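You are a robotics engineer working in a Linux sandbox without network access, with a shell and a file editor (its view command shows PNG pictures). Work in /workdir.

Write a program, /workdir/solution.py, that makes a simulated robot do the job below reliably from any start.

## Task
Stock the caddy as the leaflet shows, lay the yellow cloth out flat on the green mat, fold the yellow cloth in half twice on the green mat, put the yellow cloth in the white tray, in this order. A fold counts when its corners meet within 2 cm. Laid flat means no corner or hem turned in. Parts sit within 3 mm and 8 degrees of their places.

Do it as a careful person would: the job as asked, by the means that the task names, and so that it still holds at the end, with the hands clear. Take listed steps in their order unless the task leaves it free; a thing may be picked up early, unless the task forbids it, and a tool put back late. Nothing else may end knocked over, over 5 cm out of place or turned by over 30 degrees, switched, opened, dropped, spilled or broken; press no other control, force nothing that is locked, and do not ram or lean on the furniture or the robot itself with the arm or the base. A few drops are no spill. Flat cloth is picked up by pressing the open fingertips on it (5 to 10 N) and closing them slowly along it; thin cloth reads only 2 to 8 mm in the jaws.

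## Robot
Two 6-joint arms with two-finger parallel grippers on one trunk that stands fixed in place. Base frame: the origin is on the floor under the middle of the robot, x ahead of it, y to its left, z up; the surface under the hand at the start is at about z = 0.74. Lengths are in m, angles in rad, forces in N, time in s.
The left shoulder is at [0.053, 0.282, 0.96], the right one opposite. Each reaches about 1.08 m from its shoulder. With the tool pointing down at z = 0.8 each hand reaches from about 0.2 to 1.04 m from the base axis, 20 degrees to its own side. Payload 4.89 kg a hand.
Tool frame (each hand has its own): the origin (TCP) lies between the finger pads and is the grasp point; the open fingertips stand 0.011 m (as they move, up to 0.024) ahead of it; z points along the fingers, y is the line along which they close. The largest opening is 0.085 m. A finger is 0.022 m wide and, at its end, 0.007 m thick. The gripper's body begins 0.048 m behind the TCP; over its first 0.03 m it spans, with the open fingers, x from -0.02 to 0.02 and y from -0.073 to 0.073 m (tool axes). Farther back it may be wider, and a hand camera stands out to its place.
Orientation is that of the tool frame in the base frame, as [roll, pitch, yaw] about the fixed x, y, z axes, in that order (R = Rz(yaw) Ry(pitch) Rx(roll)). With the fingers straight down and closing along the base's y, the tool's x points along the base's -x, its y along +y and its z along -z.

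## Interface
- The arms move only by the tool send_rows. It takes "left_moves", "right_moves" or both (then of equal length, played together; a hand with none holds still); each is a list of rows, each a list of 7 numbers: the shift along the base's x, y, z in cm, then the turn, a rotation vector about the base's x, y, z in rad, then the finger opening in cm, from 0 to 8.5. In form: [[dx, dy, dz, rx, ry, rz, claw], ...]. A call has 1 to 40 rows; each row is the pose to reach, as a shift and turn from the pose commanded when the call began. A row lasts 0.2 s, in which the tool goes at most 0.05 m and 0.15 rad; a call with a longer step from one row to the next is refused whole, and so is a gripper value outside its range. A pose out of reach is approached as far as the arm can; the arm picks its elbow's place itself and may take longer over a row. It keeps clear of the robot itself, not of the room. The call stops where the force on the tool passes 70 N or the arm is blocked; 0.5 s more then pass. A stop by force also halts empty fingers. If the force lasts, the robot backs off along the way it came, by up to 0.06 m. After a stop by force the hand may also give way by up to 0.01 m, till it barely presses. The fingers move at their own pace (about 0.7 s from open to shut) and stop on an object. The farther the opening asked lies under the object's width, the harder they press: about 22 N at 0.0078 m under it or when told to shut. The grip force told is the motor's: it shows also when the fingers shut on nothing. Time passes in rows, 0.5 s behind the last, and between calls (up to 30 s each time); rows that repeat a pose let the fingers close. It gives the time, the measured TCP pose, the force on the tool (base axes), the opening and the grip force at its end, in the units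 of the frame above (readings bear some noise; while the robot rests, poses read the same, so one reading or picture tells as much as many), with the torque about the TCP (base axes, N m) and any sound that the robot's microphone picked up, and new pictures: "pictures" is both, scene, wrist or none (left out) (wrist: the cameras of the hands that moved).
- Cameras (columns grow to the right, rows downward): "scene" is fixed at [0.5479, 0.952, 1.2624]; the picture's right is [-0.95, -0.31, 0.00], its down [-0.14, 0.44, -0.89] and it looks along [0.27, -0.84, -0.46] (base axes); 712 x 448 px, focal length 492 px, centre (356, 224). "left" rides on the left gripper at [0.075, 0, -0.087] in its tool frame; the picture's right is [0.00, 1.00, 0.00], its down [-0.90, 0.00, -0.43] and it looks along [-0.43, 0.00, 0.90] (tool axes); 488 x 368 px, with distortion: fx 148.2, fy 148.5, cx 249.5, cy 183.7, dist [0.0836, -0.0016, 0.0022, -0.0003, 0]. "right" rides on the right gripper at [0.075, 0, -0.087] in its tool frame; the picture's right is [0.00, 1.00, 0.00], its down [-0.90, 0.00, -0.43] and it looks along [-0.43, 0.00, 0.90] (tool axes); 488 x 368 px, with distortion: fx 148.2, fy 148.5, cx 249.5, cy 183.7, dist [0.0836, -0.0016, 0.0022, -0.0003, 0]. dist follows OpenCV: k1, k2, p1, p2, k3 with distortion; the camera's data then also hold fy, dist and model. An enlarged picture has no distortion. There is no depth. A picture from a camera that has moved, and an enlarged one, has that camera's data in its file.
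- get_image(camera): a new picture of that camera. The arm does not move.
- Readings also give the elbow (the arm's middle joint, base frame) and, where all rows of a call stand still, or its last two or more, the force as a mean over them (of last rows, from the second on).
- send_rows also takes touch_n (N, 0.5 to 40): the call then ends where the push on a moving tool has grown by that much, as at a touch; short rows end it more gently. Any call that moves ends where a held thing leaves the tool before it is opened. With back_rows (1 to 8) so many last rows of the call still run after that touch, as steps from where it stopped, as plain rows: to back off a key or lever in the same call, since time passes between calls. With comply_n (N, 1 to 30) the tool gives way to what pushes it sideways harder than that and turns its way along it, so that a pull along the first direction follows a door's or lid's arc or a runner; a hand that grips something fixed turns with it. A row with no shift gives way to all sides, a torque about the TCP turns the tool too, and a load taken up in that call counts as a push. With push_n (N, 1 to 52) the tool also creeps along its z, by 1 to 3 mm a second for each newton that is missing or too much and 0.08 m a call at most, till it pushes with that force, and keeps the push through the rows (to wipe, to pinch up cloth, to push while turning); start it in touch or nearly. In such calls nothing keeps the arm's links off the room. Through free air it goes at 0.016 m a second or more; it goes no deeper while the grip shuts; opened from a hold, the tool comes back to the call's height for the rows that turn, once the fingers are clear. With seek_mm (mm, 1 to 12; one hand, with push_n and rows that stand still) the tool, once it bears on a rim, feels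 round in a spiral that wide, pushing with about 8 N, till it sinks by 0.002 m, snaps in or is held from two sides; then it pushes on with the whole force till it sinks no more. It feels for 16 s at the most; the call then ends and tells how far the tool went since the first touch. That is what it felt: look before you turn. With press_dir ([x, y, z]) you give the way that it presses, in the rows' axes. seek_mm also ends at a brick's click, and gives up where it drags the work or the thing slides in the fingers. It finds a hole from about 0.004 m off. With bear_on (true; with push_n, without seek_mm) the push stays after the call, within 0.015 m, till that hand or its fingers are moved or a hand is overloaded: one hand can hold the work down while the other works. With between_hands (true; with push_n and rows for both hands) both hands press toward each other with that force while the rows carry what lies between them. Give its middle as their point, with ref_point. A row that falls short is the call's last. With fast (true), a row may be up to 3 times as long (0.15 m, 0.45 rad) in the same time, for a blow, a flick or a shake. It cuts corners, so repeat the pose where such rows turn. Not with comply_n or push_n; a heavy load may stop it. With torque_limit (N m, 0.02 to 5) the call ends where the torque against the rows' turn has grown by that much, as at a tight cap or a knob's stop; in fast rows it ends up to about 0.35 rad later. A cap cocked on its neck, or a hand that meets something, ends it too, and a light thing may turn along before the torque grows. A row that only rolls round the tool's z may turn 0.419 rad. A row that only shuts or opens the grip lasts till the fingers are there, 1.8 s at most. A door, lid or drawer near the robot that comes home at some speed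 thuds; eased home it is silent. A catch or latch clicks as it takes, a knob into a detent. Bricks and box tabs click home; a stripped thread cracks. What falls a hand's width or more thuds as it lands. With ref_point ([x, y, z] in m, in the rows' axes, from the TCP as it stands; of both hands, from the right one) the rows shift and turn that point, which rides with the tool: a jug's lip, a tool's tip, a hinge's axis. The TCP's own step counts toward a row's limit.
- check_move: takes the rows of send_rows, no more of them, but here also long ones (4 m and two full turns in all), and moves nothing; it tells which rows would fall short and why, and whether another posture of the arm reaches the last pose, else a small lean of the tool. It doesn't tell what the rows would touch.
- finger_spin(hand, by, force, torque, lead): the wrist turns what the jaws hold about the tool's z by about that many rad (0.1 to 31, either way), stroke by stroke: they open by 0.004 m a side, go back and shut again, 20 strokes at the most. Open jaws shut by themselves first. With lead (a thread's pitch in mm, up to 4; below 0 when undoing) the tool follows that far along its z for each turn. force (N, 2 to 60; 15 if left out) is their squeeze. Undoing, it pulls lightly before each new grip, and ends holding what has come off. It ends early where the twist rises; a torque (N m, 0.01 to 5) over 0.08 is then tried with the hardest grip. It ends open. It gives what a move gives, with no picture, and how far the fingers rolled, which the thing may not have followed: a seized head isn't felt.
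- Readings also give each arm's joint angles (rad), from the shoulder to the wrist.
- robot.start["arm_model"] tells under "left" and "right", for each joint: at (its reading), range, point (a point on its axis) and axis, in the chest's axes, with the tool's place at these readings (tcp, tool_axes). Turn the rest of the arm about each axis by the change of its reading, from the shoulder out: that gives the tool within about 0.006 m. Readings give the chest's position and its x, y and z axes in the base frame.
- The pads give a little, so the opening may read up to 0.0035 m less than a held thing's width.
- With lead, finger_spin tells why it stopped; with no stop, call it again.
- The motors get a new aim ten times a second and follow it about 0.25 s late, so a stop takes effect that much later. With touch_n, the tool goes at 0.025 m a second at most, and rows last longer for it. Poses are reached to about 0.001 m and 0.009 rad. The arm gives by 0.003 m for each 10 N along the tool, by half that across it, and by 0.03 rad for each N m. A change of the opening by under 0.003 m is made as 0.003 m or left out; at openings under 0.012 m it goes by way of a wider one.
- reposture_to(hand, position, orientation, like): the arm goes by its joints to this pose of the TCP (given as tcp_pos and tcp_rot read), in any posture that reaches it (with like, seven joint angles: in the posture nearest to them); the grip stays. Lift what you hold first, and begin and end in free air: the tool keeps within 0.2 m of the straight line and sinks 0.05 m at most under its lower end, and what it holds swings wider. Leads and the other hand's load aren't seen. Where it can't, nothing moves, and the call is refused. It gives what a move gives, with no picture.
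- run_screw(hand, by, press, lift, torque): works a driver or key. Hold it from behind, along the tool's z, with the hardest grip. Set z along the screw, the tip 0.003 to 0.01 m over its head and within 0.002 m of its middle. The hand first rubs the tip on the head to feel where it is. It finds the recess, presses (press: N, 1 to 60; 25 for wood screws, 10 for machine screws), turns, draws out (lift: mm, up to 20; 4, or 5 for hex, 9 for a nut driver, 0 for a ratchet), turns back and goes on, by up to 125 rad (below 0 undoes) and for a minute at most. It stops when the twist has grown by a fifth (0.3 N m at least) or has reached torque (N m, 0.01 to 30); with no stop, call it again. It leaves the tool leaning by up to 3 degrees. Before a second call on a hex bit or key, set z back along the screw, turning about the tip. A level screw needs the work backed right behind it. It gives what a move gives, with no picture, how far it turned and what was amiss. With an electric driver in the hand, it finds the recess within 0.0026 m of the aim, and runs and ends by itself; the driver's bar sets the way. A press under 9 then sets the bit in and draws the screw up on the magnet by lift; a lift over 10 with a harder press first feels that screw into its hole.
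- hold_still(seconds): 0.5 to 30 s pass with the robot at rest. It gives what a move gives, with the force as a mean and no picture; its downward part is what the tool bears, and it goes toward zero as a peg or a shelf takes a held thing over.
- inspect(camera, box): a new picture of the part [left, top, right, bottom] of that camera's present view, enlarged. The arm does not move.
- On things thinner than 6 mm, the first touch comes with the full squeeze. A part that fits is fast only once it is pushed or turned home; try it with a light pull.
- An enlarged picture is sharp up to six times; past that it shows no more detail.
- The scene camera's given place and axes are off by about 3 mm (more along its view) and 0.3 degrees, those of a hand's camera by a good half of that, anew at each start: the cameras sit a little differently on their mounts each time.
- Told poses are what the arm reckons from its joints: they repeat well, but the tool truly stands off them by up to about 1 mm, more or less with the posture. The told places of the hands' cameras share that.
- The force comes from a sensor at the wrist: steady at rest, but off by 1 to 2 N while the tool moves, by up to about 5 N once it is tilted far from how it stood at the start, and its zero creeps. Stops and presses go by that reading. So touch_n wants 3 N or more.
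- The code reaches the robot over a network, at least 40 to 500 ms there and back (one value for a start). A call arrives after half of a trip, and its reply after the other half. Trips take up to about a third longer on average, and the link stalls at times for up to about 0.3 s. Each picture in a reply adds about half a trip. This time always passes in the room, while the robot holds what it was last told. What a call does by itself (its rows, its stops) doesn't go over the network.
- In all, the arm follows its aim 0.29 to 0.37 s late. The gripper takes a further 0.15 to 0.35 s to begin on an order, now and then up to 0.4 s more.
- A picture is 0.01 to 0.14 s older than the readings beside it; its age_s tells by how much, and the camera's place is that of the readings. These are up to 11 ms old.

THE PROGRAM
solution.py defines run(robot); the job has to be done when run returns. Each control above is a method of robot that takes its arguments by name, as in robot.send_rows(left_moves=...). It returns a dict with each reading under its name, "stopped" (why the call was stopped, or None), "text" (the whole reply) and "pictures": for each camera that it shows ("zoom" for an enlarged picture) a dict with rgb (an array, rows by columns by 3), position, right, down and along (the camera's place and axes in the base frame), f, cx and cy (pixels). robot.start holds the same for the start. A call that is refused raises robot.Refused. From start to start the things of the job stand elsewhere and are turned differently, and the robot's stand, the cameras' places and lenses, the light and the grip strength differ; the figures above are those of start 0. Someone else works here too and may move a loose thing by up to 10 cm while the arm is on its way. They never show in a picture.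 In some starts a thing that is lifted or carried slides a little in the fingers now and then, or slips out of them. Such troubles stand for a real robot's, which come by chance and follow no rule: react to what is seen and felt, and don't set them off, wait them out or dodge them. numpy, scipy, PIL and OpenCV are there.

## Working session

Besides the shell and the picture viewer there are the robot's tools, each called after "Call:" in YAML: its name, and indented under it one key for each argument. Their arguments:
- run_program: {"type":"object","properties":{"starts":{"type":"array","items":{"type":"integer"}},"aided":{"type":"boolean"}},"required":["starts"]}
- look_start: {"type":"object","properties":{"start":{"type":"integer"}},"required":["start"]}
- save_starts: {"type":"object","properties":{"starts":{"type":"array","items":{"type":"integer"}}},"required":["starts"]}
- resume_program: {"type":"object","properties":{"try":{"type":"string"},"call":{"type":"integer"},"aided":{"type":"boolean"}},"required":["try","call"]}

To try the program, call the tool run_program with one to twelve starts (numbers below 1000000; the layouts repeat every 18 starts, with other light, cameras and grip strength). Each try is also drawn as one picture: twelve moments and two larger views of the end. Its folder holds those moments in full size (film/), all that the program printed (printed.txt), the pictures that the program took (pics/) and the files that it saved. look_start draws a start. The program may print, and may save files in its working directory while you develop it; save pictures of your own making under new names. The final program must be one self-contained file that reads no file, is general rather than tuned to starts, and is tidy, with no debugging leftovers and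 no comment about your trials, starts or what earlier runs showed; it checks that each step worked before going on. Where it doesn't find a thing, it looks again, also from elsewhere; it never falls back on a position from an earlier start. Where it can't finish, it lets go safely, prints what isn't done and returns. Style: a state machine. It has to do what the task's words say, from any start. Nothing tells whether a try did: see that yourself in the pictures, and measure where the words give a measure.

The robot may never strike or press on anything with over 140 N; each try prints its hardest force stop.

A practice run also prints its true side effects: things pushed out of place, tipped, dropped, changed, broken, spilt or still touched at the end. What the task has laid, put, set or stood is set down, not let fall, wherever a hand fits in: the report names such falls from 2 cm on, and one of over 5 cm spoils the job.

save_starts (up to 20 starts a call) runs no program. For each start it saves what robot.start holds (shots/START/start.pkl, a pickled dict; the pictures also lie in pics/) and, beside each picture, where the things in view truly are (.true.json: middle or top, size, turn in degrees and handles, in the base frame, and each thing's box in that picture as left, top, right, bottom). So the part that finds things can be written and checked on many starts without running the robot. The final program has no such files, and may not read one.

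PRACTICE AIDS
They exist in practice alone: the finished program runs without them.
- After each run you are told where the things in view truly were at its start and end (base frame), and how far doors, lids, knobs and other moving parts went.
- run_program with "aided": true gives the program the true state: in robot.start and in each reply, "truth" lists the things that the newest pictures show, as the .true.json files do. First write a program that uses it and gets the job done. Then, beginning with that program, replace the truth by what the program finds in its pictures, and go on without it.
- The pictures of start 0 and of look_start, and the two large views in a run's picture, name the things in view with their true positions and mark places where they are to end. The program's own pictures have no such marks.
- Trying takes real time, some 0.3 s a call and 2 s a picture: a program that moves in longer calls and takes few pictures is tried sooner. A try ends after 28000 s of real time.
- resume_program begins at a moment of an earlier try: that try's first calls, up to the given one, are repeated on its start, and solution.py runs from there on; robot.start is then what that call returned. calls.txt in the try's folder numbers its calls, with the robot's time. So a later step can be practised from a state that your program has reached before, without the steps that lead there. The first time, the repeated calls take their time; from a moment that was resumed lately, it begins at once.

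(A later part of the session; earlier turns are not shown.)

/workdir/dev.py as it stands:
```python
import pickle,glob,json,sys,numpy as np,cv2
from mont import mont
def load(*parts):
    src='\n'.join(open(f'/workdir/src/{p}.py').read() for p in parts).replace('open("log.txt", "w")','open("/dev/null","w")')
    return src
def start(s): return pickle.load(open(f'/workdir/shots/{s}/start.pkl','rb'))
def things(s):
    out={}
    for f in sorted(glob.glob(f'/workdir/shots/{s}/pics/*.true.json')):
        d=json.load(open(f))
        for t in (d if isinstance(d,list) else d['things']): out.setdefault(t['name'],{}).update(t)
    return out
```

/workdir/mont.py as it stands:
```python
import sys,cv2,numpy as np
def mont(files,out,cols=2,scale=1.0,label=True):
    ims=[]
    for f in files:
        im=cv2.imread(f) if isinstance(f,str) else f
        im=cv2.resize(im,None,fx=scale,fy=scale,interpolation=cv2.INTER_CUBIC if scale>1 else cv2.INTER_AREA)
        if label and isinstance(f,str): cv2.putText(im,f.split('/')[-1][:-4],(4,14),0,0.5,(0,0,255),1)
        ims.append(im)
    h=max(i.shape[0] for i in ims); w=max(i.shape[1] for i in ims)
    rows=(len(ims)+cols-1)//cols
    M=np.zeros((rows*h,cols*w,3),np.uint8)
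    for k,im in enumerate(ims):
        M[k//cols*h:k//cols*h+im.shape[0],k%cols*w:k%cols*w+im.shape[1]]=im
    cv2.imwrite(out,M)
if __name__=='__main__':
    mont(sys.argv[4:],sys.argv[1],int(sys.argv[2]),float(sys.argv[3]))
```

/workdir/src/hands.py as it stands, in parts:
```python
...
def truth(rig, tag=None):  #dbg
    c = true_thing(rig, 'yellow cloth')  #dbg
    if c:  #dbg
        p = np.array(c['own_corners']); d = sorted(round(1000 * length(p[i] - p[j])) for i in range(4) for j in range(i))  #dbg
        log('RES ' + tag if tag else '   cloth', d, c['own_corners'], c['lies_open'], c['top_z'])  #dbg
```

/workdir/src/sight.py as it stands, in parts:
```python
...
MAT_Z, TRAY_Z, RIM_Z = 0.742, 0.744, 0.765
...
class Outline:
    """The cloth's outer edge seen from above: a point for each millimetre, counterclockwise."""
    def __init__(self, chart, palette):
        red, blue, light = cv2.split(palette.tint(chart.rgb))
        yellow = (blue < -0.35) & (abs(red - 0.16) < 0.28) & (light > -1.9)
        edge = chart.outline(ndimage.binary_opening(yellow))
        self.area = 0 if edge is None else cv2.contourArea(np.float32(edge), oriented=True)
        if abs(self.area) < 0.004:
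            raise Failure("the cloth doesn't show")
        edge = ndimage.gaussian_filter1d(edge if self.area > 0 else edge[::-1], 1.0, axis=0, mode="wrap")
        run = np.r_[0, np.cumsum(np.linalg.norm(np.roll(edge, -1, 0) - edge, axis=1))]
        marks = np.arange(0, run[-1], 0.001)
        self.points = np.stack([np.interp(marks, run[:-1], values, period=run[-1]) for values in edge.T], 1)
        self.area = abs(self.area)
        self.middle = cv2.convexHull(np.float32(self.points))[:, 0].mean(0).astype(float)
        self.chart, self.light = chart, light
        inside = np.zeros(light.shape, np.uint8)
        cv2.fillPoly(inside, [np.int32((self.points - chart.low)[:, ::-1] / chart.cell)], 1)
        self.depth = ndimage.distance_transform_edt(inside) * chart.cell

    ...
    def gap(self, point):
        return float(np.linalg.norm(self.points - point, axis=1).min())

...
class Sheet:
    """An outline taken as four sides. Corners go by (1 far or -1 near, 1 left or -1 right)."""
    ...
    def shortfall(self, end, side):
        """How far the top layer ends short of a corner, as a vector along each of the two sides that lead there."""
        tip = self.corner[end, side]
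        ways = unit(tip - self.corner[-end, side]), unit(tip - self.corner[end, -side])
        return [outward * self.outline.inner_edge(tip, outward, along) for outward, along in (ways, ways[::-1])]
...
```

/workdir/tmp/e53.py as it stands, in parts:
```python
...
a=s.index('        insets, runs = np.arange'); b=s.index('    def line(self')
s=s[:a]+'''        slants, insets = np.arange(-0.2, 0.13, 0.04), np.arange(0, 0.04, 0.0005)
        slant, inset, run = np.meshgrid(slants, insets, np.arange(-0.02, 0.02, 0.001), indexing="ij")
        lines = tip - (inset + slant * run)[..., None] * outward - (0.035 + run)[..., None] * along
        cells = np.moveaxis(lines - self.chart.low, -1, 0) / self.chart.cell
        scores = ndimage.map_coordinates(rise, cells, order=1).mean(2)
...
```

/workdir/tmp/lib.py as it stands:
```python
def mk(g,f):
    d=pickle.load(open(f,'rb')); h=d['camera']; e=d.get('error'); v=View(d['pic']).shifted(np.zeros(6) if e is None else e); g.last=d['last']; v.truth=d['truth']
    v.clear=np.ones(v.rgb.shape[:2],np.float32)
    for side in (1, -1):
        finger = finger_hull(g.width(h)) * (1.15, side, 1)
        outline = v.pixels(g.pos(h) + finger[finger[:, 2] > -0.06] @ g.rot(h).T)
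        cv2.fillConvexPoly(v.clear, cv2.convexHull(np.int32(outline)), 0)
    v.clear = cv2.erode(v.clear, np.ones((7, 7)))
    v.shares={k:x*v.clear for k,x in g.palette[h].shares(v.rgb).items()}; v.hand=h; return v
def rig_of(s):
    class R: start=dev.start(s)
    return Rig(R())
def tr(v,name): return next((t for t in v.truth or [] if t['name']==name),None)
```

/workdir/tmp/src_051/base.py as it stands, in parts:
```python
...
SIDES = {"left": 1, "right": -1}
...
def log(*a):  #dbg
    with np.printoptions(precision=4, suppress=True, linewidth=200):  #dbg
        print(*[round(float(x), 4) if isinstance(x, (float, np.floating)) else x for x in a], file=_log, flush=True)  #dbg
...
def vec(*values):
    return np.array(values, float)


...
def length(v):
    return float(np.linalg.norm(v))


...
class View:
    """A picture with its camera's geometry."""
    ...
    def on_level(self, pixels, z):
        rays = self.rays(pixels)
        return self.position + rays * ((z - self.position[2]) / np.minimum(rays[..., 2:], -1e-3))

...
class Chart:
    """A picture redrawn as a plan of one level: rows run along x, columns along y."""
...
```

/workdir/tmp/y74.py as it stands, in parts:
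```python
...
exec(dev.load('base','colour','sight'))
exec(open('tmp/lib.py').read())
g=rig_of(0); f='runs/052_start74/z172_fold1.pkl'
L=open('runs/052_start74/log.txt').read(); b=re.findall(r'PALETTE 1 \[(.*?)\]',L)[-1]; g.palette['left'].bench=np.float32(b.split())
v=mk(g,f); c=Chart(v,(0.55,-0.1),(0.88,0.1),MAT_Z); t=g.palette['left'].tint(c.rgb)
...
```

```bash
cd /workdir && cat > tmp/f1.py <<'EOF'
import sys,glob,re,numpy as np
num=lambda s:[float(x) for x in re.findall(r'-?\d+\.?\d*',s)]
for run in sys.argv[1].split(','):
  for f in sorted(glob.glob(f'runs/{run}_start*/log.txt')):
    L=open(f).read()
    for m in re.finditer(r'RES %s (\[.*?\]) (\[\[.*?\]\]).*\nSHEET Sheet\(\[.*?\] (.*)\n(.*)'%sys.argv[2],L):
        print(f[5:-8].replace('start','').ljust(8),str(eval(m[1])[:2] if sys.argv[2]=='fold1' else eval(m[1])[-1]).ljust(10),re.sub(r'a\[.*?\] ','',m[3]),m[4][:22])
EOF
python3 tmp/f1.py 050,051,052 fold1; cat > tmp/yreg.py <<'EOF'
import sys; sys.path.insert(0,'.')
import dev,glob,pickle,re
from scipy.spatial import cKDTree
src=dev.load('base','colour','sight')
exec(src.replace('blue < -0.35','blue < THR'))
exec(open('tmp/lib.py').read())
g=rig_of(0); D=[]
for d in sorted(glob.glob('runs/052_start*')+glob.glob('runs/051_start*')):
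    L=open(d+'/log.txt').read()
    for h,s in SIDES.items(): g.palette[h].bench=np.float32(re.findall(r'PALETTE %d \[(.*?)\]'%s,L)[-1].split())
    for f in sorted(glob.glob(d+'/z*.pkl')):
        tag=f.split('_')[-1][:-4]
        if tag not in('heap','flat','fold1','fold2','tray','trailleft','trailright','even'): continue
        z=pickle.load(open(f,'rb')); v=View(z['pic']); h=z['camera']
        q=v.on_level(np.array([[0,0],[488,0],[0,368],[488,368]]),MAT_Z)[:,:2]; lo,hi=np.maximum(q.min(0),(0.45,-0.7)),np.minimum(q.max(0),(1.2,0.25))
        c=Chart(v,lo,hi,MAT_Z); o=[]
        try:
            for THR in(-0.35,-0.25): o.append(Outline(c,g.palette[h]).points)
        except Failure: continue
        e=cKDTree(o[0]).query(o[1])[0]; D.append((e.max(),e.mean(),f))
D.sort(); print(len(D),np.median([d[0] for d in D]),np.median([d[1] for d in D])); [print('%.4f %.4f %s'%d) for d in D[-14:]]
EOF
python3 tmp/yreg.py
```

```text
050_31   [5, 19]    L[148. 294. 145. 292.] g[0.4 2.8 5.7 3.3] r0.6) OVER [0.0209 0.0188]
050_33   [6, 10]    L[147. 296. 147. 295.] g[5.8 3.7 3.9 2.5] r0.9) OVER [0.0198 0.0178]
050_34   [5, 6]     L[149. 298. 148. 295.] g[1.2 3.3 2.6 1.6] r0.5) OVER [0.0205 0.0159]
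050_34   [4, 5]     L[148. 299. 146. 294.] g[0.8 2.  3.2 2.2] r1.0) OVER [0.0199 0.0157]
050_35   [5, 5]     L[149. 295. 146. 294.] g[1.4 4.8 6.3 9.4] r0.7) OVER [0.0223 0.0225]
050_36   [3, 8]     L[146. 292. 145. 294.] g[1.2 1.8 2.9 2.6] r0.6) OVER [0.0184 0.017 ]
050_37   [3, 4]     L[149. 299. 150. 299.] g[2.1 4.1 3.1 3.1] r0.5) OVER [0.0145 0.013 ]
050_41   [21, 24]   L[147. 309. 148. 296.] g[ 4.3 15.4  3.8  3.1] r0.9) OVER [0.0206 0.0163]
050_42   [6, 13]    L[148. 289. 148. 288.] g[0.4 3.8 5.8 2.8] r1.3) OVER [0.017  0.0151]
050_44   [5, 10]    L[147. 297. 146. 295.] g[1.2 2.7 2.2 2. ] r0.5) OVER [0.0212 0.0179]
050_46   [2, 3]     L[146. 293. 148. 288.] g[0.8 2.5 8.2 3.3] r1.0) OVER [0.0206 0.0152]
051_32   [6, 7]     L[147. 297. 148. 292.] g[4.7 5.2 3.2 3. ] r0.5) STRAY [0.026]
051_43   [17, 18]   L[144. 302. 150. 293.] g[ 0.4 10.9  4.9  3.9] r0.8) STRAY [0.0249]
051_45   [7, 7]     L[147. 295. 148. 294.] g[1.7 4.3 4.  3.2] r0.6) STRAY [0.023]
051_47   [4, 21]    L[147. 294. 148. 291.] g[1.4 4.1 4.2 2.6] r0.7) STRAY [0.0245]
051_52   [3, 5]     L[146. 292. 149. 290.] g[ 0.7  4.5 10.3  3.1] r0.7) STRAY [0.0243]
051_53   [5, 11]    L[147. 298. 146. 295.] g[0.2 2.3 6.5 3.5] r0.6) STRAY [0.0207]
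051_54   [4, 10]    L[147. 295. 147. 287.] g[0.4 2.1 3.9 0.8] r1.2) STRAY [0.025]
051_56   [7, 16]    L[147. 292. 146. 298.] g[1.6 2.8 6.4 8.5] r0.5) STRAY [0.0232]
051_59   [4, 10]    L[146. 296. 149. 290.] g[2.  3.9 3.9 2.5] r0.8) STRAY [0.0186]
051_60   [5, 8]     L[149. 295. 147. 293.] g[5.2 4.1 3.3 1.6] r0.6) STRAY [0.0167]
051_64   [2, 8]     L[148. 290. 147. 295.] g[2.1 4.7 4.5 7. ] r1.3) STRAY [0.0197]
052_61   [4, 5]     L[148. 297. 148. 295.] g[3.2 3.6 3.4 4.4] r0.5) STRAY [0.0197]
052_63   [15, 36]   L[144. 303. 157. 298.] g[ 1.6  1.9 10.6  5.1] r2.8) STRAY [0.0515]
052_65   [4, 28]    L[149. 295. 148. 292.] g[1.1 2.2 5.2 2.2] r0.8) STRAY [0.0261]
052_66   [1, 11]    L[150. 288. 146. 292.] g[0.5 4.8 4.7 5. ] r0.9) STRAY [0.0217]
052_67   [2, 6]     L[148. 294. 146. 289.] g[1.8 1.8 9.1 2.3] r0.6) STRAY [0.0251]
052_68   [3, 9]     L[148. 296. 148. 292.] g[1.7 3.9 2.9 2.6] r0.6) STRAY [0.015]
052_71   [3, 8]     L[147. 293. 147. 293.] g[0.5 3.2 3.4 4.3] r0.7) STRAY [0.0213]
052_72   [4, 5]     L[148. 296. 149. 295.] g[2.3 4.7 3.9 2.7] r0.7) STRAY [0.0244]
052_73   [4, 5]     L[148. 290. 146. 291.] g[6.7 3.3 4.6 3.3] r0.8) STRAY [0.0157]
052_74   [10, 12]   L[164. 274. 125. 283.] g[15.   3.4  3.3  0.9] r14.3) FAIL fold_twice the cl
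052_77   [5, 8]     L[147. 296. 149. 292.] g[1.6 2.7 6.7 2.7] r0.8) STRAY [0.0256]
052_78   [3, 6]     L[149. 292. 148. 292.] g[1.4 3.7 5.3 3.1] r0.8) STRAY [0.0229]
794 0.007684126700634289 0.0013768069887462944
0.0697 0.0073 runs/051_start56/z445_trailright.pkl
0.0714 0.0072 runs/051_start32/z182_trailleft.pkl
0.0748 0.0075 runs/051_start32/z191_trailleft.pkl
0.0759 0.0077 runs/051_start32/z188_trailleft.pkl
0.0842 0.0092 runs/051_start54/z201_trailleft.pkl
0.0842 0.0105 runs/051_start54/z195_trailleft.pkl
0.0849 0.0097 runs/051_start54/z198_trailleft.pkl
0.0881 0.0096 runs/051_start54/z204_trailleft.pkl
0.0892 0.0101 runs/051_start54/z210_trailleft.pkl
0.0898 0.0102 runs/051_start54/z207_trailleft.pkl
0.1010 0.0140 runs/052_start65/z040_trailleft.pkl
0.1029 0.0151 runs/052_start65/z037_trailleft.pkl
0.1107 0.0154 runs/051_start45/z238_trailleft.pkl
0.1236 0.0178 runs/052_start63/z220_trailright.pkl
```

```bash
cd /workdir && cat > tmp/far.py <<'EOF'
import sys; sys.path.insert(0,'.')
import dev,glob,pickle,re
exec(dev.load('base','colour','sight'))
exec(open('tmp/lib.py').read())
g=rig_of(0)
for d in sorted(glob.glob('runs/05[012]_start*')):
    L=open(d+'/log.txt').read()
    for h,s in SIDES.items(): g.palette[h].bench=np.float32(re.findall(r'PALETTE %d \[(.*?)\]'%s,L)[-1].split())
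    for f in sorted(glob.glob(d+'/z*.pkl')):
        tag=f.split('_')[-1][:-4]
        if tag not in('fold1','fold2'): continue
        v=mk(g,f); c=tr(v,'yellow cloth'); m=np.array(c.get('middle') or c.get('centre'))[:2]; r=vec(0.17 if tag=='fold1' else 0.11,0.11)
        s=Sheet(Outline(Chart(v,m-r,m+r,MAT_Z+0.001),g.palette['left']))
        if tag=='fold1': a=s; continue
        p=np.array(c['own_corners']); gap=max(length(x-y) for x in p for y in p)
        print(d[5:].replace('start',''),'gap %3d'%(gap*1000),'far move',((s.corner[1,1]-a.corner[1,1])*1000).round(),'L',(s.lengths*1000).round(),'g %.1f'%(s.gap[1,1]*1000),'short %.0f'%(1000*length(sum(s.shortfall(1,1)))))
EOF
python3 tmp/far.py
```

```text
050_31 gap  15 far move [0. 4.] L [152. 149. 151. 147.] g 0.9 short 7
050_33 gap  14 far move [-1.  5.] L [153. 149. 151. 148.] g 2.3 short 9
050_34 gap  13 far move [5. 3.] L [152. 148. 151. 146.] g 2.3 short 12
050_34 gap  15 far move [12.  2.] L [152. 153. 152. 145.] g 6.6 short 19
050_35 gap  15 far move [3. 3.] L [156. 150. 151. 148.] g 0.6 short 4
050_36 gap  14 far move [2. 7.] L [156. 147. 147. 143.] g 2.9 short 0
050_37 gap  20 far move [16.  7.] L [155. 162. 152. 140.] g 5.6 short 13
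050_41 gap 132 far move [-2.  5.] L [157. 153. 151. 144.] g 6.6 short 0
050_42 gap  15 far move [6. 2.] L [154. 149. 150. 148.] g 0.5 short 10
050_44 gap  13 far move [2. 6.] L [156. 153. 150. 145.] g 2.6 short 11
050_46 gap  10 far move [-1.  6.] L [153. 151. 150. 150.] g 1.4 short 0
051_32 gap  11 far move [5. 7.] L [155. 149. 150. 144.] g 2.2 short 0
051_43 gap  32 far move [-2.  6.] L [149. 151. 149. 146.] g 3.8 short 19
051_45 gap  11 far move [1. 5.] L [151. 150. 148. 149.] g 1.3 short 0
051_47 gap  25 far move [23.  8.] L [156. 158. 151. 155.] g 5.6 short 0
051_52 gap  12 far move [6. 7.] L [156. 152. 150. 145.] g 3.3 short 4
051_53 gap  15 far move [2. 5.] L [154. 146. 149. 147.] g 0.4 short 0
051_54 gap   7 far move [1. 6.] L [154. 151. 149. 147.] g 3.0 short 0
051_56 gap  24 far move [11.  4.] L [152. 151. 150. 148.] g 2.1 short 0
051_59 gap  11 far move [5. 7.] L [158. 148. 149. 146.] g 5.9 short 0
051_60 gap  13 far move [7. 4.] L [155. 150. 150. 148.] g 2.2 short 10
051_64 gap  16 far move [13.  3.] L [154. 153. 150. 143.] g 5.4 short 5
052_61 gap  14 far move [-0.  7.] L [157. 147. 150. 151.] g 4.9 short 8
052_63 gap  38 far move [ 1. 11.] L [166. 147. 152. 149.] g 9.9 short 9
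052_65 gap   8 far move [3. 4.] L [155. 154. 153. 148.] g 1.0 short 5
052_66 gap  16 far move [13.  4.] L [157. 151. 149. 147.] g 2.6 short 3
052_67 gap  28 far move [21.  5.] L [152. 158. 150. 155.] g 2.6 short 0
052_68 gap   7 far move [2. 7.] L [155. 149. 149. 148.] g 6.9 short 3
052_71 gap  13 far move [ 9. 10.] L [158. 148. 148. 146.] g 1.9 short 0
052_72 gap   8 far move [4. 4.] L [152. 154. 150. 147.] g 2.2 short 3
052_73 gap   6 far move [1. 3.] L [151. 148. 149. 144.] g 1.6 short 0
052_77 gap   7 far move [6. 3.] L [153. 152. 150. 144.] g 4.9 short 0
052_78 gap  12 far move [3. 7.] L [155. 154. 150. 149.] g 4.2 short 4
```

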